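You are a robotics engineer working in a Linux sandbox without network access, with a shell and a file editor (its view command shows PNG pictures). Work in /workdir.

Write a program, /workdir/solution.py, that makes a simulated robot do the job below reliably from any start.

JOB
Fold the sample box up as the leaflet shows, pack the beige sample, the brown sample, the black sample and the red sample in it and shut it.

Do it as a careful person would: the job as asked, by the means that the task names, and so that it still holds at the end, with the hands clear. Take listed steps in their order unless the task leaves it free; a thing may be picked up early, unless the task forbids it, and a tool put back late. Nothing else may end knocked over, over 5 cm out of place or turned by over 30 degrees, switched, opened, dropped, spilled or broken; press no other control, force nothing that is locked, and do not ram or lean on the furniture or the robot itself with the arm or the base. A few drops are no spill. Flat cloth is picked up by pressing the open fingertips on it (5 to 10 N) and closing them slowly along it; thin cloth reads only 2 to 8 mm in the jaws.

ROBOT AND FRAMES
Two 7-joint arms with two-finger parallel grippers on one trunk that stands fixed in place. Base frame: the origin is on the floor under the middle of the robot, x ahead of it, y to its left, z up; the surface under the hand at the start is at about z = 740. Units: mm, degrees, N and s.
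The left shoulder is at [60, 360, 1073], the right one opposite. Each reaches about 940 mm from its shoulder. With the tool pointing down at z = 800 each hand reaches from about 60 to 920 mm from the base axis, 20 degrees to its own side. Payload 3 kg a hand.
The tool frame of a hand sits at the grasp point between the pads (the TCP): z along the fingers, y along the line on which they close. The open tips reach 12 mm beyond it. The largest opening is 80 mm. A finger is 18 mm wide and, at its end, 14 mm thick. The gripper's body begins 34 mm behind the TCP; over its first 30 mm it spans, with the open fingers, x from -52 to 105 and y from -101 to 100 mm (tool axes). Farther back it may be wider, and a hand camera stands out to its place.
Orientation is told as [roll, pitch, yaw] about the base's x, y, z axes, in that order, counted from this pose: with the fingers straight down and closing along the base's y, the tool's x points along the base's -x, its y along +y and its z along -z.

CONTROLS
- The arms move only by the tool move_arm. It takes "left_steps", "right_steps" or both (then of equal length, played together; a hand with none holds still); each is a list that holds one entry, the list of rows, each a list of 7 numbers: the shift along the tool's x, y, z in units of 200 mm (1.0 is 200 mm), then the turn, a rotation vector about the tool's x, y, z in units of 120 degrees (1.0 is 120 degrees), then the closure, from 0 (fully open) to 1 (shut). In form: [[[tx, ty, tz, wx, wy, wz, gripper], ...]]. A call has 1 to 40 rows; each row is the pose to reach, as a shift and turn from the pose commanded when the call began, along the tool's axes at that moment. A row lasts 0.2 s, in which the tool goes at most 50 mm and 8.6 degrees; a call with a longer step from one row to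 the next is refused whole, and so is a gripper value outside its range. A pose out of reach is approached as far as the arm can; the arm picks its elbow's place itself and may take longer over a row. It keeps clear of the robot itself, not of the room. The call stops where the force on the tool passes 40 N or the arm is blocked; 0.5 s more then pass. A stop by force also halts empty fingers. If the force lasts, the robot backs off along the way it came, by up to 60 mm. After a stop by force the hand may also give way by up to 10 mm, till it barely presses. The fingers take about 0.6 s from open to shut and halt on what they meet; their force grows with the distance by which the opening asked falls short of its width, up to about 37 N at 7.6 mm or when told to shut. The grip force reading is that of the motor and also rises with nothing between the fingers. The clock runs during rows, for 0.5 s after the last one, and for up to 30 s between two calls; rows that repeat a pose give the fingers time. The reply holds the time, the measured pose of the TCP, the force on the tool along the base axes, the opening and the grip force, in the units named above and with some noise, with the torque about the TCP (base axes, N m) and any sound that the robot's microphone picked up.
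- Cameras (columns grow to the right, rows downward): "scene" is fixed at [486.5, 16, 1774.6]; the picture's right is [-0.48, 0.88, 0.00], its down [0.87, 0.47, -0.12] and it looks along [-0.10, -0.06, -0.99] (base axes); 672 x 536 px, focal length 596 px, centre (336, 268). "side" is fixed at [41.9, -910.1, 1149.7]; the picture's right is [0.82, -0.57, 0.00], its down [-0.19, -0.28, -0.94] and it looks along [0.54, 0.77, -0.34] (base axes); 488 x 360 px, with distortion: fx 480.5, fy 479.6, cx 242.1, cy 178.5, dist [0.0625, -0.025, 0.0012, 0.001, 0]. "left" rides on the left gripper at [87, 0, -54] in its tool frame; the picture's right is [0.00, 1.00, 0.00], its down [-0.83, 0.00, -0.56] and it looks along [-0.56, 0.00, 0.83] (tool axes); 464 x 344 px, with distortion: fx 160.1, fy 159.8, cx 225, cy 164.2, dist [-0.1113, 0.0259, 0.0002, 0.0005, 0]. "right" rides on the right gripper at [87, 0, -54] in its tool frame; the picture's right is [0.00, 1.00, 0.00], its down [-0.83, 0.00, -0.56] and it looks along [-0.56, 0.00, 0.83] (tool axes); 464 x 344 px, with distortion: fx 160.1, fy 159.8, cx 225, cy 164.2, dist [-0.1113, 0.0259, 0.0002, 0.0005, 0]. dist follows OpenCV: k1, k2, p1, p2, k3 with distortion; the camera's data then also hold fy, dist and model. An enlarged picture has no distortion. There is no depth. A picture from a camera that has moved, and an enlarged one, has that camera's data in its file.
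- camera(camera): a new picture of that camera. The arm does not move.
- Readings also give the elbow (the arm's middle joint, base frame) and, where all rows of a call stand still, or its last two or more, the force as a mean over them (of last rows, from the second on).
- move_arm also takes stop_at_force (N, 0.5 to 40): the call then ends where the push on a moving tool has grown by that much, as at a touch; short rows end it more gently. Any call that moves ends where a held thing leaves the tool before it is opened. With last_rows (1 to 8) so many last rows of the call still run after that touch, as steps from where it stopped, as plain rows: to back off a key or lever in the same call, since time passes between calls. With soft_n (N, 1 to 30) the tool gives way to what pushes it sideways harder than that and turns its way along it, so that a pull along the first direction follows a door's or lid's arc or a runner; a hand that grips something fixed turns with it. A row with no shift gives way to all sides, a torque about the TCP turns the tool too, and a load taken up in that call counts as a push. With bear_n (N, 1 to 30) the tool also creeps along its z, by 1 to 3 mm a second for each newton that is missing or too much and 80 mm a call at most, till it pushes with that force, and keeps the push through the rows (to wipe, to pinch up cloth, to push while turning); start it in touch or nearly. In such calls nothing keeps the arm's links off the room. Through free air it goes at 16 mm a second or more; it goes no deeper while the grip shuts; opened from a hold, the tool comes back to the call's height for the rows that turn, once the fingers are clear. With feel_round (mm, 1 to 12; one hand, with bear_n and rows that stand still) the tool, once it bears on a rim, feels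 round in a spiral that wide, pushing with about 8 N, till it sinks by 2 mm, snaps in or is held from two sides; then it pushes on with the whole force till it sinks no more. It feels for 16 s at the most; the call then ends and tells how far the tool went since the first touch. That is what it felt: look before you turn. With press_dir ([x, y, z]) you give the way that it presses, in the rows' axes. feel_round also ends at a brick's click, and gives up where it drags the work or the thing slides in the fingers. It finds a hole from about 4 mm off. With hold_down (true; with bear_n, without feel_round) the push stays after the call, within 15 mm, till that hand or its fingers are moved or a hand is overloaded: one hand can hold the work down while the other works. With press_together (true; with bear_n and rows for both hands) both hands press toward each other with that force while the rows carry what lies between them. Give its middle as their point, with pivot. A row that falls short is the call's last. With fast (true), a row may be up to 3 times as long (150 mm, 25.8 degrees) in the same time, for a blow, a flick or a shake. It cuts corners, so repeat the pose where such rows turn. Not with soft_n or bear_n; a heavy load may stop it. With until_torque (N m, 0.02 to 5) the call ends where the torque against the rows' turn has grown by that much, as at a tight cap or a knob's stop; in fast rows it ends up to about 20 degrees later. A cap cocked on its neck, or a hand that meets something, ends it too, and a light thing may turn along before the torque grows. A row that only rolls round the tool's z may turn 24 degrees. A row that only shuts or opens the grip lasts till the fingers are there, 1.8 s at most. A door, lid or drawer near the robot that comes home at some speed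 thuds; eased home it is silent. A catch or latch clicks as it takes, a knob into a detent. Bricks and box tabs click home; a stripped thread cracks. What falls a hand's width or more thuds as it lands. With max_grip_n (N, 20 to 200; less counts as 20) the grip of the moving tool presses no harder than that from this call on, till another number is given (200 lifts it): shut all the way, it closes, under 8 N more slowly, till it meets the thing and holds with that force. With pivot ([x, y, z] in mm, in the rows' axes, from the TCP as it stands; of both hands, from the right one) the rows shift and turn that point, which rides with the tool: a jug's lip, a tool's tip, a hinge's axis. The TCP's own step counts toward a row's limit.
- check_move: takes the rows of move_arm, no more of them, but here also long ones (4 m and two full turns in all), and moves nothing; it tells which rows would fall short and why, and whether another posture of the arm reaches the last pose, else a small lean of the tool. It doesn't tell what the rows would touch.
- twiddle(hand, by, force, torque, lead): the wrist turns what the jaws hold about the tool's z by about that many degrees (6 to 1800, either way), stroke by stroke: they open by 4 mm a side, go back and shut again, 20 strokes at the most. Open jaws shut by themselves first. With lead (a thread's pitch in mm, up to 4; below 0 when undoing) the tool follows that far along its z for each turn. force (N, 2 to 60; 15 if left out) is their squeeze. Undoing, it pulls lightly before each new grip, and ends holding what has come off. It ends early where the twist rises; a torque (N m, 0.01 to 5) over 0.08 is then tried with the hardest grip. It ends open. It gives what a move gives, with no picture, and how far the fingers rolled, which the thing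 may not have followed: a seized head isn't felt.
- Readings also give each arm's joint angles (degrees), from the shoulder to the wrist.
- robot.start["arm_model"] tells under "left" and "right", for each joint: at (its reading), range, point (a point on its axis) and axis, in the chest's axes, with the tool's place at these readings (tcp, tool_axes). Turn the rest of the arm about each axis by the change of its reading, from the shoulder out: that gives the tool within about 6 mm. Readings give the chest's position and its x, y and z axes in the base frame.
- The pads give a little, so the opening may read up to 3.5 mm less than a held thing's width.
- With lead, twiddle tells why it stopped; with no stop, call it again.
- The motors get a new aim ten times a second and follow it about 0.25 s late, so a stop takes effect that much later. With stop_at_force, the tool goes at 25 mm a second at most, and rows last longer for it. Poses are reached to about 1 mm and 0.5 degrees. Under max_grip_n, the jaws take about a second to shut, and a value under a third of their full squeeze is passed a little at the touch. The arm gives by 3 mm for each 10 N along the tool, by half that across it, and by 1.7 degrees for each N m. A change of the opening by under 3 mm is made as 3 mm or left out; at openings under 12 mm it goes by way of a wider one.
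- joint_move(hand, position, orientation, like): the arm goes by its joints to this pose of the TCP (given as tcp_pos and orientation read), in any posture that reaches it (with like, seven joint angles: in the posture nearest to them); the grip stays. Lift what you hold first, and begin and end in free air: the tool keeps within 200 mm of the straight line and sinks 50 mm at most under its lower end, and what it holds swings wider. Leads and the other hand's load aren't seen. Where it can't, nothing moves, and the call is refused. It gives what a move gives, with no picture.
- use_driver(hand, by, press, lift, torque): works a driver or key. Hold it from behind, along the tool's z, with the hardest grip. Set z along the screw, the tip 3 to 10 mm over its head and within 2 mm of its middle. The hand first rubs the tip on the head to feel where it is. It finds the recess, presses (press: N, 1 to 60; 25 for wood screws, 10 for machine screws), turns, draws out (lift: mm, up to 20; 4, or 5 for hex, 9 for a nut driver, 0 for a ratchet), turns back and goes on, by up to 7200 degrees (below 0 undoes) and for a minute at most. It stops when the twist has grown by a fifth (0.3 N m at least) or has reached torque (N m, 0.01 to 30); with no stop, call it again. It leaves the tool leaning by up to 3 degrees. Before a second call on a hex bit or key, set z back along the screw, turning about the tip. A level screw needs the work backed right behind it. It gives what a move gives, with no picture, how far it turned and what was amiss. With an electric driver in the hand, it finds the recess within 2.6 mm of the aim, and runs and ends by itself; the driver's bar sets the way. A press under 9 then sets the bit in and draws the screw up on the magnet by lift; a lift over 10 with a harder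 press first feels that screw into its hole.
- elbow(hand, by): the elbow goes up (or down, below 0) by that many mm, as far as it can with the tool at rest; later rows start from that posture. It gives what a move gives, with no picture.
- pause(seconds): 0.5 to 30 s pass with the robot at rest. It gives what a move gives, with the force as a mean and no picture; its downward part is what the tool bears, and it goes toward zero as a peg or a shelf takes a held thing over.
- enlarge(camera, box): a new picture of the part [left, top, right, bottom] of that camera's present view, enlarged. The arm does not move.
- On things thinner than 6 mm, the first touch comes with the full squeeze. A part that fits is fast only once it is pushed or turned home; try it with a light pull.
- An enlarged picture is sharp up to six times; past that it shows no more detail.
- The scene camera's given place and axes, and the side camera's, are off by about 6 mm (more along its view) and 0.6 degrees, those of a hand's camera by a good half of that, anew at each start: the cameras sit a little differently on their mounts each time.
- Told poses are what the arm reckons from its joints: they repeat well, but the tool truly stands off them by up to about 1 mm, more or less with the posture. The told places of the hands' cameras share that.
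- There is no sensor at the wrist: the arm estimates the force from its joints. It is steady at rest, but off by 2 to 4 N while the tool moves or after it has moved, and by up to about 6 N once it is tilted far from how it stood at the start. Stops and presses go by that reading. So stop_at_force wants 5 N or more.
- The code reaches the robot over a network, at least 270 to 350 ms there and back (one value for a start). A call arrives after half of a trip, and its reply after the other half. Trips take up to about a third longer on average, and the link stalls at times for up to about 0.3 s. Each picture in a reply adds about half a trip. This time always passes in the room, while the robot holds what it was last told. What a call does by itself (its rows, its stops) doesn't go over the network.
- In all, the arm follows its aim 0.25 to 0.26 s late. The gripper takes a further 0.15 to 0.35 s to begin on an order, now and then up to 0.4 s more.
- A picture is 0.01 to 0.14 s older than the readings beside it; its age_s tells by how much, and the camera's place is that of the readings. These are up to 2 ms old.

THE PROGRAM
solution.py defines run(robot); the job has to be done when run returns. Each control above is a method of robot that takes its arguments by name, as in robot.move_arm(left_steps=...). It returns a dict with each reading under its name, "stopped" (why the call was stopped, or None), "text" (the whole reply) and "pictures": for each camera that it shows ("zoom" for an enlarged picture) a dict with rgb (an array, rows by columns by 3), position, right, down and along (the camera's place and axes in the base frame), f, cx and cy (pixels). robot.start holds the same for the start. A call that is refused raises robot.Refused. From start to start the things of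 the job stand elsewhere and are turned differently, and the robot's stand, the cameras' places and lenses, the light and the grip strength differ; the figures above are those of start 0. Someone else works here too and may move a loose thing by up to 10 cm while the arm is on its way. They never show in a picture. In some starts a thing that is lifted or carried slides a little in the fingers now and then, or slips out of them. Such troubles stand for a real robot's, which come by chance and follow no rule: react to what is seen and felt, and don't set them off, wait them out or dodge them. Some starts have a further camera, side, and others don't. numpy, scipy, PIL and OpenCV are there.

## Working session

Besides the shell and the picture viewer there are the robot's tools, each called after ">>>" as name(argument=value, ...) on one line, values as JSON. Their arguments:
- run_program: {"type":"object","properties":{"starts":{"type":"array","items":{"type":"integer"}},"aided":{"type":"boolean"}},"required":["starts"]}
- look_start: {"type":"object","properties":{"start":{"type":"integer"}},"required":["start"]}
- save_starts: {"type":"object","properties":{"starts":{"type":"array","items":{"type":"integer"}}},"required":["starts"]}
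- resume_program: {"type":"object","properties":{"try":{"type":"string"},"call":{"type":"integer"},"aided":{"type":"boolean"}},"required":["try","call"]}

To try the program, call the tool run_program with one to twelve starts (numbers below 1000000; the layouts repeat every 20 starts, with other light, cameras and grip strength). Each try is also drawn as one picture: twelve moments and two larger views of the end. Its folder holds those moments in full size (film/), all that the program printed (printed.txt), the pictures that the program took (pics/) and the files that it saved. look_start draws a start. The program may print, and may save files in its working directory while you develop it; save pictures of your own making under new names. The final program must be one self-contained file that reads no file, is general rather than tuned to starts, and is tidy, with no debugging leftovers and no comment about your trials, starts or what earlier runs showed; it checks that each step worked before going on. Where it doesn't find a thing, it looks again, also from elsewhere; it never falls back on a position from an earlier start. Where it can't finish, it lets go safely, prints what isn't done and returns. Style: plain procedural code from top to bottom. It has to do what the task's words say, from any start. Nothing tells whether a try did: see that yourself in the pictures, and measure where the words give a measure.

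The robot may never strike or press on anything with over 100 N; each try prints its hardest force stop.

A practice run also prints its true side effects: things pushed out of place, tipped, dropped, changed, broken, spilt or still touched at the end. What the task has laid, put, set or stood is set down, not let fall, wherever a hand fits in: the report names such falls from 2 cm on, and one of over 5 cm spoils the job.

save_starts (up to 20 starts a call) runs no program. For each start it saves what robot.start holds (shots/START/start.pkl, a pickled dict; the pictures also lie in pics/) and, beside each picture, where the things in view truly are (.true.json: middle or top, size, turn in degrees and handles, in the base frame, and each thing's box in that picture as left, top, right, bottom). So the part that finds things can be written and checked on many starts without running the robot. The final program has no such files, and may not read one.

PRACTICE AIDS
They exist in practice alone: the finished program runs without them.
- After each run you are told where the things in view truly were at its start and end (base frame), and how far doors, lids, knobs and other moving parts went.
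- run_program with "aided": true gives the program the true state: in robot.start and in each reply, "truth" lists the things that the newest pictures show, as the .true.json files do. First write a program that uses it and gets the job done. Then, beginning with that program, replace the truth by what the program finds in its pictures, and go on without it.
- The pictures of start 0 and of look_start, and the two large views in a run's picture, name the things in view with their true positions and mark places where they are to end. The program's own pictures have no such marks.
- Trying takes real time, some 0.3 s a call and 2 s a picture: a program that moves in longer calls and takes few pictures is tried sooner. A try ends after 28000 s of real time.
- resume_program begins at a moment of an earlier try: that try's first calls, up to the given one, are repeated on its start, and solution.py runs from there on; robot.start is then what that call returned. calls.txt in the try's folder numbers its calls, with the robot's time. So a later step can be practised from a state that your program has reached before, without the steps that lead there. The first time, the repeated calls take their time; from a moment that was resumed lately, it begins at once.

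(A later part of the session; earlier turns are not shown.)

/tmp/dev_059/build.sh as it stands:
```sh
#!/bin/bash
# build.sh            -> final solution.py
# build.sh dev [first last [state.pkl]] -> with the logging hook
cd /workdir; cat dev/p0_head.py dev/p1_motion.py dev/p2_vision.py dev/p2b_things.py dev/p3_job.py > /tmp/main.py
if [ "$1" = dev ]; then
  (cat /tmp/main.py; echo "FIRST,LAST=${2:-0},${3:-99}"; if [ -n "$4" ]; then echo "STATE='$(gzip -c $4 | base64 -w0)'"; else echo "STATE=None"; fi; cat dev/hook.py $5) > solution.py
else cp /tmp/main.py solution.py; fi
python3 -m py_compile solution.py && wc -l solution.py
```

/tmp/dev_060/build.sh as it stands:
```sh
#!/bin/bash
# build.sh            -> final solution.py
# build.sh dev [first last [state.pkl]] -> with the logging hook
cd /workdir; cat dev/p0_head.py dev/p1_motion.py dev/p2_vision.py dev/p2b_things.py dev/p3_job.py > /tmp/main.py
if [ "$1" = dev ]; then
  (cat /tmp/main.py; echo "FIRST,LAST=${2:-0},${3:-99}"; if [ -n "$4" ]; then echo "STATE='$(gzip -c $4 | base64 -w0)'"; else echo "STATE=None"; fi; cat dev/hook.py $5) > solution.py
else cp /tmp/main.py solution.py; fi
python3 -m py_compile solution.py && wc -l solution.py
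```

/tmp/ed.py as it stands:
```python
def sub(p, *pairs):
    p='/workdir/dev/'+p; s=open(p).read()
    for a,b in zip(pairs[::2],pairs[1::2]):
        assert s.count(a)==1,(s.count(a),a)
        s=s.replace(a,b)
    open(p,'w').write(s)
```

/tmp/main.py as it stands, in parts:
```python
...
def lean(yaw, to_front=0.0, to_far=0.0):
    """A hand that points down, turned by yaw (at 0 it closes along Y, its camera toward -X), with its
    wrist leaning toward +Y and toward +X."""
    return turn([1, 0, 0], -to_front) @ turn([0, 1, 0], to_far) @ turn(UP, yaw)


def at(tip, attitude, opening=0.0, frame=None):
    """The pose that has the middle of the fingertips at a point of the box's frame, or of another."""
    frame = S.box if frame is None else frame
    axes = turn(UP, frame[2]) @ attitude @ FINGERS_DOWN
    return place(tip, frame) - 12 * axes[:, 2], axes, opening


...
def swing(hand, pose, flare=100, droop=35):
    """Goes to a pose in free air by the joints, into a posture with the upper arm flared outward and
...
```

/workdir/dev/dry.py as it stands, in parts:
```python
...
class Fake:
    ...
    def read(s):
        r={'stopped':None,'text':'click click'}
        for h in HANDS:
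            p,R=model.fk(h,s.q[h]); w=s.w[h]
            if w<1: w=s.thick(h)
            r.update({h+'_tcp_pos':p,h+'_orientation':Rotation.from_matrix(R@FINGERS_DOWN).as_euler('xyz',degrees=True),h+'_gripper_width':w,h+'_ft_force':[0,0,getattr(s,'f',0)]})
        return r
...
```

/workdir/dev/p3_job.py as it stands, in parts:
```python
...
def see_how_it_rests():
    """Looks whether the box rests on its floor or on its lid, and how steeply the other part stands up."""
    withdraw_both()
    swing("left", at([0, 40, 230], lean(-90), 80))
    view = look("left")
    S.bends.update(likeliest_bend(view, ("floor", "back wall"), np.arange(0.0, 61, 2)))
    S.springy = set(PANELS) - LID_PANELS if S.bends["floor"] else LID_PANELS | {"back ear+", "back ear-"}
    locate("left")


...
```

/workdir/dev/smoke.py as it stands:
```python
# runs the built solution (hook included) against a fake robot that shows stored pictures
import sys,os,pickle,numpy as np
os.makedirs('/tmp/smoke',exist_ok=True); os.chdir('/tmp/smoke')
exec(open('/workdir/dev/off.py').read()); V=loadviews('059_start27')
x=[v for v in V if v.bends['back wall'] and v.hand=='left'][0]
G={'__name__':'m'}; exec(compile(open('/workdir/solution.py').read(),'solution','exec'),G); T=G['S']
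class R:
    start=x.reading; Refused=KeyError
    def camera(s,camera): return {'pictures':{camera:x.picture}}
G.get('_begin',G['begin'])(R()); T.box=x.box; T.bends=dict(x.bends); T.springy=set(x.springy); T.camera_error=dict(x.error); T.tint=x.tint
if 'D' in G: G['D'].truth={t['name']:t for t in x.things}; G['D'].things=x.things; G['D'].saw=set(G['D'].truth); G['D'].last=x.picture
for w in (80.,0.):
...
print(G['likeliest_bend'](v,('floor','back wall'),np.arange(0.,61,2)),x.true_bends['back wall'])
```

```bash
cd /workdir && python3 - <<'E'
exec(open('/tmp/ed.py').read())
sub('p3_job.py','swing("left", at([0, 40, 230], lean(-90), 80))','swing("left", at([0, -30, 230], lean(-90), 80))')
E
dev/build.sh dev && timeout 500 python3 dev/smoke.py | tail -8
```

```text
1552 solution.py
0.8980138
0.8165103
[436.9 -21.6  -2.7] [437.3 -20.9  -2.6]
{'floor': np.float64(0.0), 'back wall': 0.0} 36.7
```

```bash
cd /workdir && cat dev/smoke.py; cat dev/off.py
```

```text
# runs the built solution (hook included) against a fake robot that shows stored pictures
import sys,os,pickle,numpy as np
os.makedirs('/tmp/smoke',exist_ok=True); os.chdir('/tmp/smoke')
exec(open('/workdir/dev/off.py').read()); V=loadviews('059_start27')
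x=[v for v in V if v.bends['back wall'] and v.hand=='left'][0]
G={'__name__':'m'}; exec(compile(open('/workdir/solution.py').read(),'solution','exec'),G); T=G['S']
class R:
    start=x.reading; Refused=KeyError
    def camera(s,camera): return {'pictures':{camera:x.picture}}
G.get('_begin',G['begin'])(R()); T.box=x.box; T.bends=dict(x.bends); T.springy=set(x.springy); T.camera_error=dict(x.error); T.tint=x.tint
if 'D' in G: G['D'].truth={t['name']:t for t in x.things}; G['D'].things=x.things; G['D'].saw=set(G['D'].truth); G['D'].last=x.picture
for w in (80.,0.):
    T.aim['left']=(*T.aim['left'][:2],np.float64(w)); v=(lambda:(lambda:G['look']('left'))())(); print(v.valid.mean())
(lambda:G['locate']('left'))(); print(T.box,x.true)
print(G['likeliest_bend'](v,('floor','back wall'),np.arange(0.,61,2)),x.true_bends['back wall'])
# offline helpers
import pickle,json,glob,time,sys
exec(''.join(open(f'/workdir/dev/{n}.py').read() for n in ('p0_head','p1_motion','p2_vision','p2b_things')))
np.set_printoptions(precision=2,suppress=True,linewidth=200)
def reading(poses):
    r={}
    for h,(p,R,w) in poses.items(): r.update({h+'_tcp_pos':p,h+'_orientation':Rotation.from_matrix(R@FINGERS_DOWN).as_euler('xyz',degrees=True),h+'_gripper_width':w})
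    return r
def load45(s):
    D=pickle.load(open(f'/workdir/runs/045_start{s}/data.pkl','rb')); V=[]
    S.camera_error={h:np.zeros(6) for h in HANDS}
    for i,d in enumerate(D):
        P={'right':(np.array([480,-420,1050.]),FINGERS_DOWN,80)}
        if d[0]=='survey': o=D[i^1]; P[o[1]]=o[3]+(o[4],)
        P[d[1]]=d[3]+(d[4],); v=make_view(d[1],d[2],reading(P)); v.tag=d[0]; v.truth=d[5]; v.pose=P[d[1]]; V.append(v)
    S.tint={h:table_tint([v for v in V[:4] if v.hand==h]) for h in HANDS}
    T=[]
    for d in D:
        for t in d[5]:
            if not any(t['name']==u['name'] and t.get('centre')==u.get('centre') for u in T): T.append(t)
    return V,T
def rgb(v): return (np.clip(np.exp(v.colour)-8,0,255)*(0.5+0.5*v.valid[...,None])).astype('u1')
def overlay(v,frame,bends,k=1):
    im=cv2.resize(rgb(v),None,fx=k,fy=k); m=silhouette(v,frame,bends); m=cv2.resize(m.astype('f4'),None,fx=k,fy=k)>0.5
    cv2.drawContours(im,cv2.findContours(m.astype('u1'),cv2.RETR_LIST,1)[0],-1,(255,0,0),1); return im
def show(rows): cv2.imwrite('/tmp/v.png',np.vstack([np.hstack(r) for r in rows])[...,::-1])
def loadviews(run):
    d=sorted(glob.glob(f'/workdir/runs/{run}*'))[0]; V=[]
    with open(d+'/views.pkl','rb') as f:
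        while True:
            try: V.append(SimpleNamespace(**pickle.load(f)))
            except EOFError: break
    for x in V:
        S.camera_error=dict(x.error); x.view=make_view(x.hand,x.picture,x.reading)
    S.tint=V[-1].tint
    return V
def restore(x):
    S.box=x.box.copy(); S.bends=dict(x.bends); S.springy=set(x.springy); S.camera_error=dict(x.error); S.tint=x.tint or S.tint
def calib_true(V,hand):
    """camera error from flat views with the true box place"""
    X=[x for x in V if x.hand==hand and x.true is not None and all(abs(b or 0)<2 for b in x.true_bends.values())]
    e=np.zeros(6)
    for reach in (12,7,4,2,2):
        S.camera_error[hand]=e; M=[match_outline(x.view,x.true,{},reach)[0] for x in X]
        def miss(e):
            r=[e/np.array([4,4,4,.4,.4,.4])*0.3]
            for x,m in zip(X,M):
                if not m: continue
                fr=panel_frames(x.true,{}); P=np.vstack([p@fr[n][0].T+fr[n][1] for n,p,_,_ in m]); seen,out=(np.vstack([a[k] for a in m]) for k in (2,3))
                r.append(((project(x.view,P,e)-seen)*out).sum(1))
            return np.concatenate(r)
        e=least_squares(miss,e,loss='cauchy',f_scale=reach/4).x
    r=miss(e)[6:]; return e,len(r),np.median(np.abs(r)),np.median(r)
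CAM=np.array([[0,1,0],[-0.83,0,-0.56],[-0.56,0,0.83]]); CAM=np.linalg.svd(CAM)[0]@np.linalg.svd(CAM)[2]
def picview(run,n,hand,w=66,other=None):
    """a view from a picture of a run without the hook"""
    p=f'/workdir/runs/{run}/pics/{n:03d}_{hand}'; j=json.load(open(p+'.json')); j['rgb']=cv2.imread(p+'.png')[...,::-1]
    A=np.array([j[k] for k in ('right','down','along')]); R=A.T@CAM; U,_,Vt=np.linalg.svd(R); R=U@Vt
    P={hand:(np.array(j['position'])-R@[87,0,-54],R,w)}
    P['right' if hand=='left' else 'left']=other or (np.array([480,-520 if hand=='left' else 520,1150.]),FINGERS_DOWN,80)
    return make_view(hand,j,reading(P))
def marks(v,frame,bends,reach,springy,k=2):
    im=overlay(v,frame,bends,k); M,e=match_outline(v,frame,bends,reach,springy)
    for n,p,seen,out in M:
        for q in seen: cv2.circle(im,tuple(int(x) for x in q*k),2,(0,0,255),-1)
    return im
```

>>> run_program(starts=[45,46,51,59], aided=true)

```text
start 45: the program ran to its end; ended at 436 s after 217 calls; force stops 3, the hardest at 40 N; side effects: none; picture: runs/062_start45/film.png
truly, at the start (base frame, mm): sample box middle [388.0, -197.0, 741.0], turned 174.0 degrees; sample middle [542.0, 206.0, 749.0], turned 38.0 degrees; sample box inside top [388.0, -199.0, 743.0], turned 174.0 degrees; sample middle [336.0, 262.0, 749.0], turned 175.0 degrees; sample middle [448.0, 137.0, 749.0], turned 74.0 degrees; sample middle [356.0, 118.0, 749.0], turned -160.0 degrees; leaflet middle [706.0, -83.0, 873.0], turned -83.0 degrees; sample box left side middle [498.0, -209.0, 741.0], turned to 0.0 degrees (shut 90.0, open 0.0); sample box left front ear middle [509.0, -102.0, 741.0], turned to -0.0 degrees (shut 90.0, open 0.0); sample box left back ear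 middle [486.0, -313.0, 741.0], turned to 0.0 degrees (shut 90.0, open 0.0); sample box front wall middle [400.0, -92.0, 741.0], turned to -0.0 degrees (shut 90.0, open 0.0); sample box wall top middle [403.0, -66.0, 741.0], turned to -0.0 degrees (shut 90.0, open 0.0); sample box inner wall middle [406.0, -39.0, 741.0], turned to 0.0 degrees (shut 90.0, open 0.0); sample box back wall middle [377.0, -302.0, 741.0], turned to -0.0 degrees (shut 90.0, open 0.0); sample box left lid wing middle [465.0, -415.0, 741.0], turned to 0.0 degrees (shut 90.0, open 0.0); sample box right side middle [279.0, -185.0, 741.0], turned to 0.0 degrees (shut 90.0, open 0.0)
truly, at the end (base frame, mm): sample box middle [367.0, -6.0, 742.0], turned -179.0 degrees; sample middle [601.0, 249.0, 749.0], turned 38.0 degrees; sample box inside top [367.0, -7.0, 743.0], turned -179.0 degrees; sample middle [450.0, 301.0, 749.0], turned 175.0 degrees; sample middle [551.0, 350.0, 749.0], turned 74.0 degrees; sample middle [660.0, 350.0, 749.0], turned -160.0 degrees; sample box lid flap middle [371.0, -306.0, 742.0], turned to 0.3 degrees (shut 90.0, open 0.0); sample box inner wall middle [365.0, 153.0, 742.0], turned to 0.4 degrees (shut 90.0, open 0.0); sample box left front ear middle [465.0, 100.0, 765.0], turned to -26.5 degrees (shut 90.0, open 0.0); sample box left lid wing middle [470.0, -213.0, 742.0], turned to 0.6 degrees (shut 90.0, open 0.0); sample box wall top middle [366.0, 126.0, 742.0], turned to -0.5 degrees (shut 90.0, open 0.0); sample box lid middle [370.0, -211.0, 741.0], turned to 0.0 degrees (shut 90.0, open 0.0); sample box front wall middle [366.0, 100.0, 742.0], turned to 0.1 degrees (shut 90.0, open 0.0); sample box right lid wing middle [270.0, -215.0, 742.0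], turned to 0.7 degrees (shut 90.0, open 0.0); sample box right front ear middle [266.0, 97.0, 765.0], turned to -29.5 degrees (shut 90.0, open 0.0); sample box left back ear middle [467.0, -106.0, 765.0], turned to -26.5 degrees (shut 90.0, open 0.0)
truly, parts that move: sample box left side turns from 90 (shut) to 0 (open) degrees: 0 at the start, 0 to 153.4 on the way, 90.1 at the end; sample box left front ear turns from 90 (shut) to 0 (open) degrees: -0 at the start, -54.1 to -0 on the way, -26.5 at the end; sample box left back ear turns from 90 (shut) to 0 (open) degrees: 0 at the start, -54.1 to 0.3 on the way, -26.5 at the end; sample box front wall turns from 90 (shut) to 0 (open) degrees: -0 at the start, -0 to 0.4 on the way, 0.1 at the end; sample box wall top turns from 90 (shut) to 0 (open) degrees: -0 at the start, -0.6 to -0 on the way, -0.5 at the end; sample box inner wall turns from 90 (shut) to 0 (open) degrees: 0 at the start, 0 to 0.7 on the way, 0.4 at the end; sample box back wall turns from 90 (shut) to 0 (open) degrees: -0 at the start, -0 to 0.2 on the way, 0 at the end; sample box left lid wing turns from 90 (shut) to 0 (open) degrees: 0 at the start, 0 to 0.7 on the way, 0.6 at the end
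fold a back ear in: the right hand does not reach
fold a back ear in: the right hand does not reach
fold a back ear in: the right hand does not reach
fold a back ear in: the right hand does not reach
fold a back ear in: the right hand does not reach
Stopped: could not fold a back ear in.  Not done: folding the ears, locking the front wall, raising the back wall, folding the wings and the flap, packing the samples, shutting the lid.

start 46: the program ran to its end; ended at 906 s after 429 calls; force stops 1, the hardest at 40 N; side effects: none; picture: runs/062_start46/film.png
truly, at the start (base frame, mm): sample box middle [465.0, -190.0, 741.0], turned 167.0 degrees; sample middle [649.0, 236.0, 749.0], turned 5.0 degrees; sample box inside top [465.0, -192.0, 743.0], turned 167.0 degrees; sample middle [547.0, 210.0, 749.0], turned 87.0 degrees; sample middle [480.0, 102.0, 749.0], turned -43.0 degrees; sample middle [355.0, 128.0, 749.0], turned 2.0 degrees; sample box back wall middle [442.0, -293.0, 741.0], turned to -0.0 degrees (shut 90.0, open 0.0); sample box left side middle [573.0, -215.0, 741.0], turned to 0.0 degrees (shut 90.0, open 0.0); sample box front wall middle [489.0, -88.0, 741.0], turned to -0.0 degrees (shut 90.0, open 0.0); sample box left back ear middle [549.0, -317.0, 741.0], turned to 0.0 degrees (shut 90.0, open 0.0); sample box right side middle [358.0, -166.0, 741.0], turned to 0.0 degrees (shut 90.0, open 0.0); sample box wall top middle [495.0, -62.0, 741.0], turned to -0.0 degrees (shut 90.0, open 0.0); sample box left front ear middle [596.0, -110.0, 741.0], turned to -0.0 degrees (shut 90.0, open 0.0); sample box right back ear middle [335.0, -268.0, 741.0], turned to 0.0 degrees (shut 90.0, open 0.0); sample box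 inner wall middle [501.0, -36.0, 741.0], turned to 0.0 degrees (shut 90.0, open 0.0); sample box right front ear middle [382.0, -61.0, 741.0], turned to -0.0 degrees (shut 90.0, open 0.0)
truly, at the end (base frame, mm): sample box middle [491.0, -10.0, 741.0], turned 177.0 degrees; sample middle [441.0, 3.0, 752.0], turned 86.0 degrees; sample box inside top [491.0, -12.0, 743.0], turned 177.0 degrees; sample middle [492.0, -1.0, 752.0], turned 86.0 degrees; sample middle [546.0, -5.0, 752.0], turned 86.0 degrees; sample middle [488.0, -62.0, 752.0], turned -4.0 degrees; sample box wall top middle [496.0, 69.0, 789.0], turned to 87.9 degrees (shut 90.0, open 0.0); sample box front wall middle [496.0, 72.0, 765.0], turned to 89.4 degrees (shut 90.0, open 0.0); sample box lid flap middle [495.0, 60.0, 773.0], turned to 87.8 degrees (shut 90.0, open 0.0); sample box right front ear middle [439.0, 72.0, 765.0], turned to 89.6 degrees (shut 90.0, open 0.0); sample box inner wall middle [496.0, 65.0, 766.0], turned to 91.2 degrees (shut 90.0, open 0.0); sample box left front ear middle [553.0, 65.0, 765.0], turned to 89.6 degrees (shut 90.0, open 0.0); sample box lid middle [491.0, -17.0, 790.0], turned to 91.5 degrees (shut 90.0, open 0.0); sample box back wall middle [486.0, -93.0, 765.0], turned to 87.2 degrees (shut 90.0, open 0.0); sample box right lid wing middle [409.0, -9.0, 772.0], turned to 91.3 degrees (shut 90.0, open 0.0); sample box right side middle [405.0, -5.0, 765.0], turned to 89.8 degrees (shut 90.0, open 0.0)
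truly, parts that move: sample box back wall turns from 90 (shut) to 0 (open) degrees: -0 at the start, -0 to 90.6 on the way, 87.2 at the end; sample box left side turns from 90 (shut) to 0 (open) degrees: 0 at the start, 0 to 148.7 on the way, 89.5 at the end; sample box front wall turns from 90 (shut) to 0 (open) degrees: -0 at the start, -0 to 90.6 on the way, 89.4 at the end; sample box left back ear turns from 90 (shut) to 0 (open) degrees: 0 at the start, -36.3 to 155 on the way, 89.4 at the end; sample box right side turns from 90 (shut) to 0 (open) degrees: 0 at the start, 0 to 153.3 on the way, 89.8 at the end; sample box wall top turns from 90 (shut) to 0 (open) degrees: -0 at the start, -0.5 to 98.1 on the way, 87.9 at the end; sample box left front ear turns from 90 (shut) to 0 (open) degrees: -0 at the start, -36.3 to 156.7 on the way, 89.6 at the end; sample box right back ear turns from 90 (shut) to 0 (open) degrees: 0 at the start, -54.1 to 158 on the way, 89.4 at the end
set the tray down: the lid does not stand up
The box is folded, packed and shut.

start 51: the program ran to its end; ended at 921 s after 431 calls; force stops 2, the hardest at 43 N; side effects: none; picture: runs/062_start51/film.png
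truly, at the start (base frame, mm): sample box middle [454.0, -85.0, 741.0], turned -178.0 degrees; sample middle [551.0, 307.0, 749.0], turned 173.0 degrees; sample box inside top [454.0, -87.0, 743.0], turned -178.0 degrees; sample middle [514.0, 168.0, 749.0], turned -95.0 degrees; sample middle [594.0, 212.0, 749.0], turned -107.0 degrees; sample middle [687.0, 142.0, 749.0], turned -83.0 degrees; leaflet middle [809.0, -133.0, 873.0], turned -83.0 degrees; sample box left side middle [564.0, -82.0, 741.0], turned to 0.0 degrees (shut 90.0, open 0.0); sample box left back ear middle [567.0, -187.0, 741.0], turned to 0.0 degrees (shut 90.0, open 0.0); sample box left front ear middle [560.0, 25.0, 741.0], turned to -0.0 degrees (shut 90.0, open 0.0); sample box left lid wing middle [560.0, -290.0, 741.0], turned to 0.0 degrees (shut 90.0, open 0.0); sample box back wall middle [457.0, -190.0, 741.0], turned to -0.0 degrees (shut 90.0, open 0.0); sample box front wall middle [450.0, 20.0, 741.0], turned to -0.0 degrees (shut 90.0, open 0.0); sample box lid middle [460.0, -290.0, 741.0], turned to 0.0 degrees (shut 90.0, open 0.0); sample box wall top middle [450.0, 47.0, 741.0], turned to -0.0 degrees (shut 90.0, open 0.0); sample box inner wall middle [449.0, 73.0, 741.0], turned to 0.0 degrees (shut 90.0, open 0.0)
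truly, at the end (base frame, mm): sample box middle [450.0, -8.0, 741.0], turned 178.0 degrees; sample middle [393.0, 2.0, 752.0], turned -92.0 degrees; sample box inside top [450.0, -10.0, 743.0], turned 178.0 degrees; sample middle [446.0, 0.0, 752.0], turned -91.0 degrees; sample middle [499.0, -3.0, 752.0], turned -92.0 degrees; sample middle [446.0, -59.0, 752.0], turned 177.0 degrees; sample box wall top middle [453.0, 70.0, 789.0], turned to 83.1 degrees (shut 90.0, open 0.0); sample box front wall middle [453.0, 73.0, 765.0], turned to 89.4 degrees (shut 90.0, open 0.0); sample box inner wall middle [453.0, 66.0, 766.0], turned to 95.9 degrees (shut 90.0, open 0.0); sample box left front ear middle [510.0, 68.0, 765.0], turned to 89.6 degrees (shut 90.0, open 0.0); sample box right front ear middle [395.0, 72.0, 765.0], turned to 89.6 degrees (shut 90.0, open 0.0); sample box lid flap middle [452.0, 62.0, 763.0], turned to 85.3 degrees (shut 90.0, open 0.0); sample box lid middle [450.0, -15.0, 785.0], turned to 94.5 degrees (shut 90.0, open 0.0); sample box back wall middle [447.0, -91.0, 765.0], turned to 88.0 degrees (shut 90.0, open 0.0); sample box left side middle [537.0, -11.0, 765.0], turned to 89.6 degrees (shut 90.0, open 0.0); sample box left back ear middle [508.0, -89.0, 765.0], turned to 89.4 degrees (shut 90.0, open 0.0)
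truly, parts that move: sample box left side turns from 90 (shut) to 0 (open) degrees: 0 at the start, 0 to 148 on the way, 89.6 at the end; sample box left back ear turns from 90 (shut) to 0 (open) degrees: 0 at the start, -33.4 to 154.6 on the way, 89.4 at the end; sample box left front ear turns from 90 (shut) to 0 (open) degrees: -0 at the start, -33.4 to 156.2 on the way, 89.6 at the end; sample box left lid wing turns from 90 (shut) to 0 (open) degrees: 0 at the start, 0 to 154.3 on the way, 90.5 at the end; sample box back wall turns from 90 (shut) to 0 (open) degrees: -0 at the start, -0.1 to 90.6 on the way, 88 at the end; sample box front wall turns from 90 (shut) to 0 (open) degrees: -0 at the start, -0 to 91.5 on the way, 89.4 at the end; sample box lid turns from 90 (shut) to 0 (open) degrees: 0 at the start, -1.5 to 94.5 on the way, 94.5 at the end; sample box wall top turns from 90 (shut) to 0 (open) degrees: -0 at the start, -0.5 to 97.4 on the way, 83.1 at the end
fold a side up: the finger missed the panel
The box is folded, packed and shut.

start 59: the program ran to its end; ended at 926 s after 436 calls; force stops 0; side effects: none; picture: runs/062_start59/film.png
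truly, at the start (base frame, mm): sample box middle [660.0, -255.0, 741.0], turned 173.0 degrees; sample middle [799.0, 25.0, 749.0], turned 10.0 degrees; sample box inside top [660.0, -257.0, 743.0], turned 173.0 degrees; sample middle [615.0, 87.0, 749.0], turned -107.0 degrees; sample middle [644.0, 246.0, 749.0], turned -47.0 degrees; sample middle [765.0, 253.0, 749.0], turned -84.0 degrees; sample box right side middle [551.0, -242.0, 741.0], turned to 0.0 degrees (shut 90.0, open 0.0); sample box right front ear middle [563.0, -135.0, 741.0], turned to -0.0 degrees (shut 90.0, open 0.0); sample box right back ear middle [539.0, -346.0, 741.0], turned to 0.0 degrees (shut 90.0, open 0.0); sample box front wall middle [672.0, -150.0, 741.0], turned to -0.0 degrees (shut 90.0, open 0.0); sample box wall top middle [675.0, -124.0, 741.0], turned to -0.0 degrees (shut 90.0, open 0.0); sample box inner wall middle [678.0, -97.0, 741.0], turned to 0.0 degrees (shut 90.0, open 0.0); sample box back wall middle [648.0, -359.0, 741.0], turned to -0.0 degrees (shut 90.0, open 0.0); sample box right lid wing middle [536.0, -450.0, 741.0], turned to 0.0 degrees (shut 90.0, open 0.0); sample box left side middle [769.0, -268.0, 741.0], turned to 0.0 degrees (shut 90.0, open 0.0); sample box left front ear middle [782.0, -161.0, 741.0], turned to -0.0 degrees (shut 90.0, open 0.0)
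truly, at the end (base frame, mm): sample box middle [650.0, -13.0, 741.0], turned -180.0 degrees; sample middle [596.0, -6.0, 752.0], turned 91.0 degrees; sample box inside top [650.0, -14.0, 743.0], turned -180.0 degrees; sample middle [651.0, -5.0, 752.0], turned -90.0 degrees; sample middle [705.0, -4.0, 752.0], turned -89.0 degrees; sample middle [650.0, -64.0, 752.0], turned -180.0 degrees; sample box wall top middle [650.0, 66.0, 789.0], turned to 83.3 degrees (shut 90.0, open 0.0); sample box right front ear middle [592.0, 65.0, 765.0], turned to 89.6 degrees (shut 90.0, open 0.0); sample box front wall middle [650.0, 69.0, 765.0], turned to 89.4 degrees (shut 90.0, open 0.0); sample box lid flap middle [650.0, 57.0, 773.0], turned to 87.9 degrees (shut 90.0, open 0.0); sample box inner wall middle [650.0, 62.0, 766.0], turned to 95.8 degrees (shut 90.0, open 0.0); sample box left front ear middle [708.0, 66.0, 765.0], turned to 89.6 degrees (shut 90.0, open 0.0); sample box right lid wing middle [570.0, -17.0, 772.0], turned to 93.6 degrees (shut 90.0, open 0.0); sample box right side middle [564.0, -13.0, 765.0], turned to 89.4 degrees (shut 90.0, open 0.0); sample box lid middle [650.0, -20.0, 790.0], turned to 91.4 degrees (shut 90.0, open 0.0); sample box right back ear middle [590.0, -91.0, 765.0], turned to 89.4 degrees (shut 90.0, open 0.0)
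truly, parts that move: sample box right side turns from 90 (shut) to 0 (open) degrees: 0 at the start, 0 to 149.3 on the way, 89.4 at the end; sample box right front ear turns from 90 (shut) to 0 (open) degrees: -0 at the start, -39 to 158.1 on the way, 89.6 at the end; sample box right back ear turns from 90 (shut) to 0 (open) degrees: 0 at the start, -39 to 155.5 on the way, 89.4 at the end; sample box front wall turns from 90 (shut) to 0 (open) degrees: -0 at the start, -0 to 91.2 on the way, 89.4 at the end; sample box wall top turns from 90 (shut) to 0 (open) degrees: -0 at the start, -0.4 to 98.1 on the way, 83.3 at the end; sample box inner wall turns from 90 (shut) to 0 (open) degrees: 0 at the start, 0 to 108.7 on the way, 95.8 at the end; sample box back wall turns from 90 (shut) to 0 (open) degrees: -0 at the start, -0 to 90.6 on the way, 87.2 at the end; sample box right lid wing turns from 90 (shut) to 0 (open) degrees: 0 at the start, 0 to 156.7 on the way, 93.6 at the end
fold the near wing: the left hand does not reach
The box is folded, packed and shut.
```

```bash
cd /workdir; sed -n '/==== stage 4/,/==== stage 6/p' runs/062_start46/log.txt | cut -c1-230
```

```text
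==== stage 4 call 228
[229] withdraw:271 457.6 L[55.7 78.2 111.6] F[0 -1 -1] w33.6 rF[2 -3 27] | sN=90 
[230] withdraw:276 460.0 L[-0.5 343.1 131.4] F[-1 -1 -1] w33.6 rF[2 -4 27] | 
[231] withdraw:271 461.3 R[-8.2 -104.2 34.4] F[3 1 2] w80.0 | 
[232] withdraw:276 464.9 R[1.9 -395.5 129.4] F[4 0 4] w80.0 | 
[233] grip_front_wall:1197 joint 470.9 R[10.6 78.3 171.9] F[0 0 2] w80.0 q[31 24 11 108 2 56 40] | 
[234] grip_front_wall:1197 472.3 R[10.6 78.3 172. ] F[0 0 2] w39.9 | 
[235] LOC r [490.6 -24.4 -0.6] err [2. -0. -1.] hits 174 0.92
[236] grip_front_wall:1200 475.5 R[9. 78.2 12.8] F[1 -1 4] w39.9 | box[-2. 0. 1.] 
[237] grip_front_wall:1201 477.1 R[9.1 78.1 12.9] F[1 0 4] w9.2 | box[-4. -0.2 -0.4] 
[238] tip_tray:1210 481.4 R[9.2 -93.5 162.1] F[2 -1 6] w9.2 | ebF=89 ebN=89 in=90 bw=88 tilt=90 
[239] raise_back_wall:1227 pause 488.2 lF[-2 0 0] rF[1 -1 6] | tilt=90 
[240] tip_tray:1210 491.1 R[10.1 36. 111.2] F[1 -1 4] w9.2 | ebF=85 ebN=86 bw=39 tilt=39 
[241] let_tray_go:1215 492.5 R[10. 36. 111.2] F[1 -1 4] w40.3 | tilt=38 
[242] let_tray_go:1216 493.8 R[9.4 -3. 157.3] F[0 1 2] w40.3 | tilt=38 
[243] let_tray_go:1217 495.2 R[9.2 -2.7 282.6] F[1 0 2] w40.3 | tilt=38 
[244] let_tray_go:1218 joint 498.7 R[40.1 -380.7 280. ] F[1 0 2] w40.3 q[-104 46 107 134 -46 71 -60] | tilt=38 box[-1.9 0.1 -0.1] 
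[245] let_tray_go:1218 500.3 R[40.1 -380.3 280. ] F[1 0 2] w0.0 | tilt=38 box[-1.9 0.1 -0.1] 
[246] withdraw:276 501.6 R[5.2 -394.9 279.7] F[2 1 2] w0.0 | tilt=38 box[-1.9 0.1 -0.1] 
[247] withdraw:271 502.8 L[-2.4 343.4 170.7] F[0 0 -1] w33.6 | tilt=38 box[-1.9 0.1 -0.1] 
[248] withdraw:276 504.2 L[-4.7 345. 230.3] F[0 0 -1] w33.6 | tilt=38 box[-1.9 0.1 -0.1] 
[249] see_how_it_rests:1187 joint 507.4 L[0.5 -31.1 230. ] F[1 1 -1] w33.6 q[-22 42 76 111 -46 65 -18] | tilt=38 
[250] see_how_it_rests:1187 509.2 L[0.5 -30.7 230. ] F[1 1 -1] w79.8 | tilt=38 
BEND {'floor': np.float64(38.0), 'back wall': 0.0} true 38.7 z 792.0
[252] LOC l [488.4 -24.8 -0.9] err None hits 114 1.00
==== stage 5 call 252
[253] withdraw:276 513.3 L[-5.5 345.7 230.2] F[-1 -2 0] w79.8 | tilt=38 
[254] hold_down:969 joint 515.5 R[20.3 -268.3 79.4] F[1 -1 4] w0.0 q[-81 56 72 142 -63 39 -48] | tilt=38 
[255] LOC r [488.7 -23.7 -1.1] err [0.6 0.6 -0.4] hits 125 1.00
[256] hold_down:971 517.7 R[19.4 -269.6 9.7] F[0 -1 3] w0.0 | tilt=38 
[257] hold_down:973 519.5 R[19.6 -269.7 5.5] F[-6 -2 33] w0.0 | tilt=38 
[258] press_down:261 521.2 R[19.7 -269.7 5.6] F[-5 -1 28] w0.0 | tilt=38 
[259] press_down:261 522.8 R[19.7 -269.6 5.7] F[0 0 29] w0.0 | tilt=38 
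[260] inspect:985 joint 526.3 L[0.2 -130.8 200.3] F[0 1 -1] w79.8 q[-9 56 74 100 -56 64 -10] rF[1 0 29] | tilt=38 
[261] inspect:985 528.4 L[0.1 -130. 200.4] F[0 -1 -1] w0.0 rF[0 0 29] | tilt=38 
[262] LOC l [489.8 -25.3 -0.9] err [2.3 -0.9 -0.6] hits 88 1.00
[263] crease:1024 joint 531.2 L[-141.3 -220. 99.8] F[0 0 1] w0.0 q[8 67 70 100 -71 60 10] rF[2 -1 27] | tilt=38 box[-2.3 0.9 0.6] 
[264] touch_table:996 533.2 L[-141.3 -219.1 4.1] F[0 -1 1] w0.0 rF[1 -2 27] | tilt=38 box[-2.3 0.9 0.6] 
[265] touch_table:998 535.5 L[-141. -219.9 1.6] F[0 0 0] w0.0 rF[1 -2 27] | tilt=38 box[-2.3 0.9 0.6] | 7 (left hand): touch
[266] crease:1029 538.5 L[-123.5 -219.5 24.6] F[-14 7 1] w0.0 rF[5 -2 27] | wN=37 tilt=38 
[267] crease:1031 540.9 L[-138.1 -219.9 3.7] F[-1 -2 2] w0.0 rF[4 -2 28] | wN=14 tilt=38 
[268] crease:1034 543.2 L[-125.2 -220.3 15.7] F[-8 2 -1] w0.0 rF[5 -2 27] | wN=34 tilt=38 
[269] crease:1036 545.2 L[-104.8 -220.4 30.8] F[-7 1 2] w0.0 rF[5 -2 27] | wN=74 tilt=38 
[270] crease:1037 547.5 L[-68.4 -220.7 15.9] F[0 -1 5] w0.0 rF[4 -2 27] | wN=154 tilt=38 
[271] crease:1038 pause 554.3 lF[-1 -1 4] rF[4 -2 28] | tilt=38 
[272] crease:1040 557.9 L[-117.8 -220.6 99.4] F[-1 0 -2] w0.0 rF[4 -2 28] | wN=92 tilt=38 
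[273] inspect:985 joint 559.6 L[-0.3 -129.6 199.6] F[-1 -1 1] w0.0 q[-9 58 75 100 -58 64 -10] rF[5 0 27] | tilt=38 
[274] LOC l [492.9 -25.5 -1.2] err [1.8 -1.1 -0.3] hits 44 1.00
[275] withdraw:271 561.4 L[-3.2 -124.6 239.8] F[1 -2 0] w0.0 rF[2 -3 28] | tilt=38 box[-1.8 1.1 0.3] 
[276] withdraw:276 564.6 L[-6.4 344.9 238.9] F[0 -1 0] w0.0 rF[2 -3 28] | tilt=38 box[-1.8 1.1 0.3] 
[277] withdraw:271 565.9 R[15.3 -281.5 34.3] F[4 1 3] w0.0 | tilt=38 box[-2.8 0.1 0.3] 
[278] withdraw:276 568.3 R[7.2 -391.1 230.8] F[1 1 3] w0.0 | tilt=38 box[-3.2 0.1 0.4] 
[279] hold_down:969 joint 571.6 L[0.9 -110. 199.7] F[0 1 -1] w0.0 q[-14 53 73 106 -53 54 -13] | tilt=38 
[280] LOC l [493.8 -26.1 -1.8] err None hits 80 1.00
[281] hold_down:971 574.6 L[-0. -171.3 8.9] F[-1 -1 0] w0.0 | tilt=38 box[-3.8 0.8 1. ] 
[282] hold_down:973 576.5 L[0.2 -171.4 4.9] F[-6 3 19] w0.0 | tilt=38 box[-3.8 0.8 1. ] 
[283] press_down:261 578.1 L[0.3 -171.4 4.7] F[-8 6 27] w0.0 | tilt=38 box[-3.8 0.8 1. ] 
[284] press_down:261 579.8 L[0.3 -171.5 4.7] F[-2 -1 29] w0.0 | tilt=38 box[-3.8 0.8 1. ] 
[285] inspect:985 joint 581.7 R[39.6 -279.6 140.4] F[1 -1 3] w0.0 q[-83 50 83 140 -58 51 -45] lF[-2 -1 29] | tilt=38 box[-3.8 0.8 1. ] 
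[286] LOC r [492.6 -24.7 -1.7] err [2.5 0.7 -0.9] hits 78 1.00
[287] crease:1024 joint 584.0 R[140.8 -242.7 99.9] F[0 -3 4] w0.0 q[-58 54 67 119 -56 49 -48] lF[-2 -2 29] | tilt=38 box[-2.5 -0.7 0.9] 
[288] touch_table:996 586.0 R[142.5 -243.1 4.4] F[1 0 5] w0.0 lF[-1 -1 27] | tilt=38 box[-2.5 -0.7 0.9] 
[289] touch_table:998 588.0 R[141.6 -243.2 2.1] F[0 -2 4] w0.0 lF[-2 -1 27] | tilt=38 box[-2.5 -0.7 0.9] | 6 (right hand): touch
[290] crease:1029 591.1 R[121. -244.7 27.2] F[13 -3 3] w0.0 lF[-4 0 28] | wF=42 tilt=38 
[291] crease:1031 593.3 R[138.1 -243. 4.8] F[1 -1 4] w0.0 lF[-4 1 28] | wF=17 tilt=38 
[292] crease:1034 595.5 R[122.9 -243.5 18.1] F[9 -1 2] w0.0 lF[-4 0 27] | wF=40 tilt=38 
[293] crease:1036 597.6 R[102.9 -243.3 31.3] F[7 1 4] w0.0 lF[-4 0 27] | wF=77 tilt=38 
[294] crease:1037 599.9 R[69.1 -243.2 16.2] F[3 0 9] w0.0 lF[-4 0 27] | wF=153 tilt=38 
[295] crease:1038 pause 606.7 lF[-4 0 27] rF[3 0 8] | tilt=38 
[296] crease:1040 609.5 R[118.3 -243.5 99.7] F[0 1 2] w0.0 lF[-3 -1 26] | wF=91 tilt=38 
[297] inspect:985 joint 611.3 R[39.6 -279.7 139.6] F[3 0 4] w0.0 q[-82 49 83 140 -58 51 -45] lF[-4 1 28] | tilt=38 
[298] LOC r [492.1 -25.1 -2.3] err [0.5 0.4 -0.3] hits 43 1.00
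[299] LOC r [492.3 -25.1 -2.3] err [0.7 0.4 -0.4] hits 43 1.00
[300] crease:1024 joint 615.7 R[49.9 -340.6 100.5] F[1 1 3] w0.0 q[-78 45 74 135 -58 54 -139] lF[-3 0 27] | tilt=38 
[301] touch_table:996 617.7 R[49.2 -341. 4. ] F[0 -1 3] w0.0 lF[-4 0 27] | tilt=38 
[302] touch_table:998 620.0 R[49.8 -341. 1.1] F[1 0 2] w0.0 lF[-4 1 28] | tilt=38 | 7 (right hand): touch
[303] crease:1029 623.1 R[50.9 -321.1 25.6] F[1 -13 6] w0.0 lF[-4 2 27] | flap=43 tilt=38 box[-2.2 0. 0.9] 
[304] crease:1031 625.4 R[49.8 -337.3 3.7] F[0 0 3] w0.0 lF[-4 1 28] | flap=18 tilt=38 box[-2.2 0. 0.9] 
[305] crease:1034 627.3 R[49.9 -323.1 16. ] F[1 -8 4] w0.0 lF[-4 1 27] | flap=40 tilt=38 box[-2.2 0. 0.9] 
[306] crease:1036 629.3 R[49.5 -302.5 29.2] F[-2 -6 5] w0.0 lF[-4 1 28] | flap=79 tilt=38 box[-2.2 0. 0.9] 
[307] crease:1037 631.8 R[49.7 -274.9 20.7] F[2 -3 8] w0.0 lF[-4 2 28] | flap=134 tilt=38 
[308] crease:1038 pause 636.6 lF[-3 2 28] rF[2 -3 7] | tilt=38 
[309] crease:1040 639.2 R[49.2 -317.6 100.5] F[1 0 1] w0.0 lF[-4 2 28] | flap=78 tilt=38 
[310] inspect:985 joint 642.4 R[39.6 -280.1 140.2] F[2 1 3] w0.0 q[-83 49 84 141 -58 50 -44] lF[-3 2 27] | tilt=38 
[311] LOC r [492.3 -25.1 -2.3] err [1.2 0.3 -0.7] hits 0 0.00
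[312] withdraw:271 644.2 R[39.3 -285.4 180.3] F[1 0 2] w0.0 lF[-4 3 28] | tilt=38 
[313] withdraw:276 646.8 R[17.8 -391.7 230.3] F[-1 -1 4] w0.0 lF[-5 2 28] | tilt=38 
[314] withdraw:271 648.0 L[0.9 -160.9 29.2] F[-1 -1 -1] w0.0 | tilt=38 box[-1.7 2.6 0.4] 
[315] withdraw:276 652.3 L[-12.8 342.5 230.2] F[-1 -2 0] w0.0 | tilt=38 box[-2.1 2.6 0.5] 
[316] see_how_it_rests:1187 joint 655.4 L[0.4 -30.6 229.6] F[1 0 0] w0.0 q[-22 44 78 110 -48 67 -18] | tilt=38 
[317] see_how_it_rests:1187 657.1 L[0.1 -29.6 229.7] F[0 -1 0] w79.8 | tilt=38 
BEND {'floor': np.float64(36.0), 'back wall': 0.0} true 37.4 z 791.0
[319] LOC l [497.2 -19.7 -3.2] err None hits 73 0.73 hits 74 0.73
[320] withdraw:276 661.4 L[-18.5 339.7 230.5] F[0 -1 0] w79.8 | tilt=38 box[-7. -2.8 1.4] 
[321] grip_front_wall:1197 joint 665.8 R[10.5 -52.9 233.2] F[0 -1 1] w0.0 q[-16 3 40 133 49 48 -11] | tilt=38 
[322] grip_front_wall:1197 667.5 R[10.3 -53. 233.2] F[0 -1 1] w39.9 | tilt=38 
[323] grip_front_wall:1200 670.1 R[9.1 41. 104.3] F[0 0 2] w39.9 | tilt=38 
[324] grip_front_wall:1201 671.5 R[9.1 41. 104.2] F[0 0 2] w9.2 | tilt=38 
[325] tip_tray:1210 673.8 R[9.6 76.7 28.3] F[1 1 3] w9.2 | bw=36 tilt=8 
[326] set_tray_down:1253 675.6 R[10. 78.4 12.1] F[1 -2 3] w9.2 | tilt=3 box[-7.4 0.5 -0.2] 
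[327] let_tray_go:1215 677.1 R[10.1 78.5 12.4] F[2 -1 3] w40.3 | top=88 box[-7.4 0.5 -0.2] 
[328] let_tray_go:1216 678.3 R[9.5 78. 72.1] F[0 0 3] w40.3 | box[-7.4 0.5 -0.2] 
[329] let_tray_go:1217 680.2 R[9.9 78.2 279.4] F[1 0 0] w40.3 | box[-7.4 0.5 -0.2] 
[330] let_tray_go:1218 joint 685.4 R[39.7 -380. 280. ] F[1 0 3] w40.3 q[-105 47 109 135 -46 71 -57] | box[-7.2 0.7 0.2] 
[331] let_tray_go:1218 686.8 R[39.9 -380. 279.9] F[1 0 3] w0.0 | box[-7.2 0.7 0.2] 
[332] withdraw:276 688.1 R[22.5 -399.6 279.9] F[3 1 2] w0.0 | box[-7.2 0.7 0.2] 
[333] see_how_it_rests:1187 joint 691.3 L[0.4 -30.5 229.7] F[0 -1 0] w79.8 q[-23 44 78 111 -48 67 -20] | box[-7.6 0.6 -0.1] 
BEND {'floor': 0.0, 'back wall': np.float64(14.0)} true 35.3 z 741.0
[335] LOC l [488.5 -18.5 -3.9] err [-1.2 0.6 -0.6] hits 76 0.73 hits 99 0.79
PRINT set the tray down: the lid does not stand up
[336] withdraw:276 695.5 L[-23.5 337.9 231.5] F[1 -1 0] w79.8 | box[1.5 -0.5 0.9] 
[337] see_how_it_rests:1187 joint 699.3 L[0.3 -29.5 230.3] F[1 0 0] w79.8 q[-24 44 79 112 -48 67 -20] | 
BEND {'floor': 0.0, 'back wall': np.float64(34.0)} true 35.3 z 741.0
[339] LOC l [488.7 -19. -3.8] err [-1. 0.1 -0.5] hits 87 0.78 hits 84 0.77
==== stage 6 call 339
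```

```bash
cd /workdir && sed -n '/==== stage 2/,$p' runs/062_start45/log.txt | cut -c1-260 | head -24; echo; grep -B14 -A3 "PRINT fold the near wing" runs/062_start59/log.txt | cut -c1-260; echo;  grep -B14 -A3 "PRINT fold a side" runs/062_start51/log.txt | cut -c1-230
```

```text
==== stage 2 call 141
[142] LOC r [366.4 -7.2 1. ] err [-1.4 0.1 0.3] hits 119 1.00
REFUSED joint_move fold_ear it found no way there; nothing moved
REFUSED joint_move fold_ear it found no way there; nothing moved
[143] fold_ear:1059 joint 286.9 R[-91.8 -122.4 99.6] F[0 -1 0] w0.0 q[87 -12 -55 172 -52 11 -8] lF[0 -1 28] | 
[144] fold_ear:1059 288.7 R[-92.3 -122.6 99.9] F[0 -1 0] w79.9 lF[0 -1 28] | 
[145] fold_ear:1060 289.9 R[-98.4 -122.6 70.9] F[0 -1 -1] w79.9 lF[0 -2 27] | right hand out of reach, approached as far as the arm can: row 2 (row 2: joint 4 at its end (1 is at the shoulder); short by 16.0 mm and 1.0 degrees)
PRINT fold a back ear in: the right hand does not reach
[146] withdraw:271 291.5 R[-100.5 -125.8 110.7] F[0 0 -1] w79.9 lF[0 0 28] | 
[147] withdraw:276 294.2 R[96. -413.4 132.1] F[0 -1 0] w79.9 lF[0 0 28] | 
[148] withdraw:271 295.4 L[4.9 98.1 32.8] F[0 0 -2] w79.9 | 
[149] withdraw:276 298.9 L[107.2 324.4 131.2] F[-1 0 -3] w79.9 | 
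[150] hold_down:969 joint 301.6 L[-0.2 95.4 130.2] F[1 0 0] w79.9 q[-52 49 87 145 -54 58 78] | 
[151] LOC l [366.9 -6. 1. ] err [-0.4 0.7 0.3] hits 78 0.93
[152] hold_down:971 304.1 L[0.3 95.5 9.4] F[-1 0 -1] w79.9 | 
[153] hold_down:973 305.9 L[-0.4 94.4 4.2] F[-3 6 26] w79.9 | 
[154] press_down:261 307.6 L[-0.4 94.3 4.2] F[-3 6 27] w79.9 | 
[155] press_down:261 309.3 L[-0.4 94.3 4.2] F[-3 0 28] w79.9 | 
[156] inspect:985 joint 315.7 R[-0.3 -200.1 150.8] F[0 -1 -1] w79.9 q[-86 49 102 160 -63 56 -21] lF[-3 1 28] | 
[157] LOC r [366.1 -6.5 0.9] err [-1.2 0.2 0.3] hits 119 1.00
REFUSED joint_move fold_ear it found no way there; nothing moved
REFUSED joint_move fold_ear it found no way there; nothing moved
[158] fold_ear:1059 joint 322.8 R[-92.1 -122.6 100.1] F[1 -1 1] w79.9 q[86 -12 -53 172 -51 12 -8] lF[-3 1 28] | 
[159] fold_ear:1060 324.2 R[-98.2 -122.1 71. ] F[-1 0 0] w79.9 lF[-2 3 29] | right hand out of reach, approached as far as the arm can: row 2 (row 2: joint 4 at its end (1 is at the shoulder); short by 16.0 mm and 1.0 degrees)

[246] press_down:261 500.0 R[20.8 -269.8 5.6] F[-1 0 27] w0.0 | tilt=39 
[247] inspect:985 joint 504.5 L[0.4 -129.8 200.1] F[1 2 2] w80.1 q[13 58 47 64 -35 67 -35] rF[-1 0 27] | tilt=39 
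[248] inspect:985 506.1 L[0.3 -129.8 200.3] F[-1 2 3] w0.0 rF[-1 0 27] | tilt=39 
[249] LOC l [649.8 -26.7 0.3] err [-0.2 -2.4 0.1] hits 83 0.94
[250] crease:1024 joint 508.2 L[-141.4 -220.3 100.1] F[2 2 1] w0.0 q[15 69 59 75 -58 62 -12] rF[0 1 27] | tilt=39 box[0.2 2.4 -0.1] 
[251] touch_table:996 510.2 L[-141.4 -219.4 4.1] F[1 -2 3] w0.0 rF[-1 0 27] | tilt=39 box[0.2 2.4 -0.1] 
[252] touch_table:998 513.1 L[-141.7 -220.2 -2.9] F[-1 1 1] w0.0 rF[-1 0 28] | tilt=39 box[0.2 2.4 -0.1] 
[253] crease:1029 516.1 L[-121.9 -220.5 26.3] F[-15 8 7] w0.0 rF[3 0 27] | wN=41 tilt=38 box[1.6 2.4 -0. ] 
[254] crease:1031 518.3 L[-137.8 -220. 3.5] F[1 1 0] w0.0 rF[2 0 28] | wN=16 tilt=38 box[1.6 2.4 -0. ] 
[255] crease:1034 520.6 L[-124.1 -220.1 15.8] F[-7 5 3] w0.0 rF[2 0 28] | wN=37 tilt=38 box[1.6 2.4 -0. ] 
[256] crease:1036 522.7 L[-102.3 -220.4 30.3] F[-4 3 4] w0.0 rF[3 0 28] | wN=78 tilt=38 box[1.6 2.4 -0. ] 
[257] crease:1037 524.9 L[-67.8 -220.4 16.4] F[-1 1 6] w0.0 rF[3 0 28] | wN=153 tilt=38 box[1.6 2.4 -0. ] 
[258] crease:1038 pause 531.7 lF[-1 2 5] rF[3 0 28] | tilt=38 box[1.6 2.4 -0. ] 
[259] crease:1040 534.5 L[-117.8 -220.5 86.2] F[0 -1 2] w0.0 rF[2 0 29] | wN=91 tilt=38 box[1.6 2.4 -0. ] left hand out of reach, approached as far as the arm can: row 10 (row 10: the arm would meet the other arm; short by 13.0 mm and 0.0 degrees)
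PRINT fold the near wing: the left hand does not reach
[260] withdraw:271 535.6 L[-118.1 -220.3 86.6] F[0 -2 2] w0.0 rF[2 0 28] | tilt=38 box[1.6 2.4 -0. ] left hand out of reach, approached as far as the arm can: row 1 (row 1: the arm would meet the other arm; short by 40.0 mm and 0.0 degrees)
[261] withdraw:276 536.6 L[-118.1 -220.2 86.5] F[0 -2 2] w0.0 rF[2 0 28] | tilt=38 box[1.6 2.4 -0. ] left hand out of reach, approached as far as the arm can: row 1 (row 1: the arm would meet the other arm; short by 36.0 mm and 0.0 degrees)
[262] withdraw:271 537.8 R[17.4 -279.5 28.9] F[2 1 -3] w0.0 | tilt=38 

[105] LOC r [448.3 -25.1 -0.6] err [1.5 -1.4 -0.4] hits 119 0.92
[106] crease:1024 joint 198.5 R[-155.1 -55.1 99.7] F[3 1 -1] w0.0 q[-53 43 86 158 -73 41 8] lF[-5 -1 29] | 
[107] touch_table:996 200.6 R[-154.2 -55.4 4.5] F[2 1 2] w0.0 lF[-5 0 29] | 
[108] touch_table:998 203.6 R[-154.7 -54.9 -2.6] F[0 0 0] w0.0 lF[-5 0 29] | 
[109] crease:1029 207.4 R[-130.7 -56. 30.7] F[-12 -6 1] w0.0 lF[1 2 27] | sN=39 box[3.3 2.5 1.6] 
[110] crease:1031 209.7 R[-151.3 -54.8 3.1] F[1 0 0] w0.0 lF[0 2 27] | sN=15 box[3.3 2.5 1.6] 
[111] crease:1034 211.9 R[-133.7 -54.4 18.7] F[-4 1 -3] w0.0 lF[0 2 27] | sN=37 box[3.3 2.5 1.6] 
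[112] crease:1036 214.0 R[-110.3 -54. 35.9] F[-4 0 3] w0.0 lF[0 2 27] | sN=72 box[3.3 2.5 1.6] 
[113] crease:1037 217.4 R[-67.7 -53.7 19.5] F[-4 -2 22] w0.0 lF[1 1 26] | sN=146 efN=-23 ebN=-23 box[3.4 2.4 1.8] 
[114] crease:1038 pause 226.3 lF[0 2 27] rF[1 1 11] | sN=155 efN=-60 ebN=-60 box[3.4 2.4 1.8] 
[115] crease:1040 229.3 R[-122.7 -55.2 98.8] F[1 0 0] w0.0 lF[0 2 27] | sN=92 efN=-31 ebN=-31 box[3.4 2.4 1.8] 
[116] inspect:985 joint 231.2 R[0.2 -200. 150.1] F[-1 0 -1] w0.0 q[-80 45 94 149 -60 54 -28] lF[1 4 30] | box[3.3 2.4 1.7] 
[117] LOC r [452.5 -23.9 0.9] err [0.9 -1.2 -0.2] hits 119 1.00
OUT side- true 91.5
PRINT fold a side up: the finger missed the panel
[118] withdraw:276 233.8 R[10.5 -396.2 150.8] F[2 1 -1] w0.0 lF[1 4 27] | 
[119] withdraw:271 235.0 L[3.1 97.3 32.4] F[-1 1 -2] w80.0 | box[-1.7 1.5 0.3] 
[120] withdraw:276 237.6 L[19.8 344.4 130.3] F[0 0 -1] w80.0 | box[-1.7 1.6 0.3] 
```

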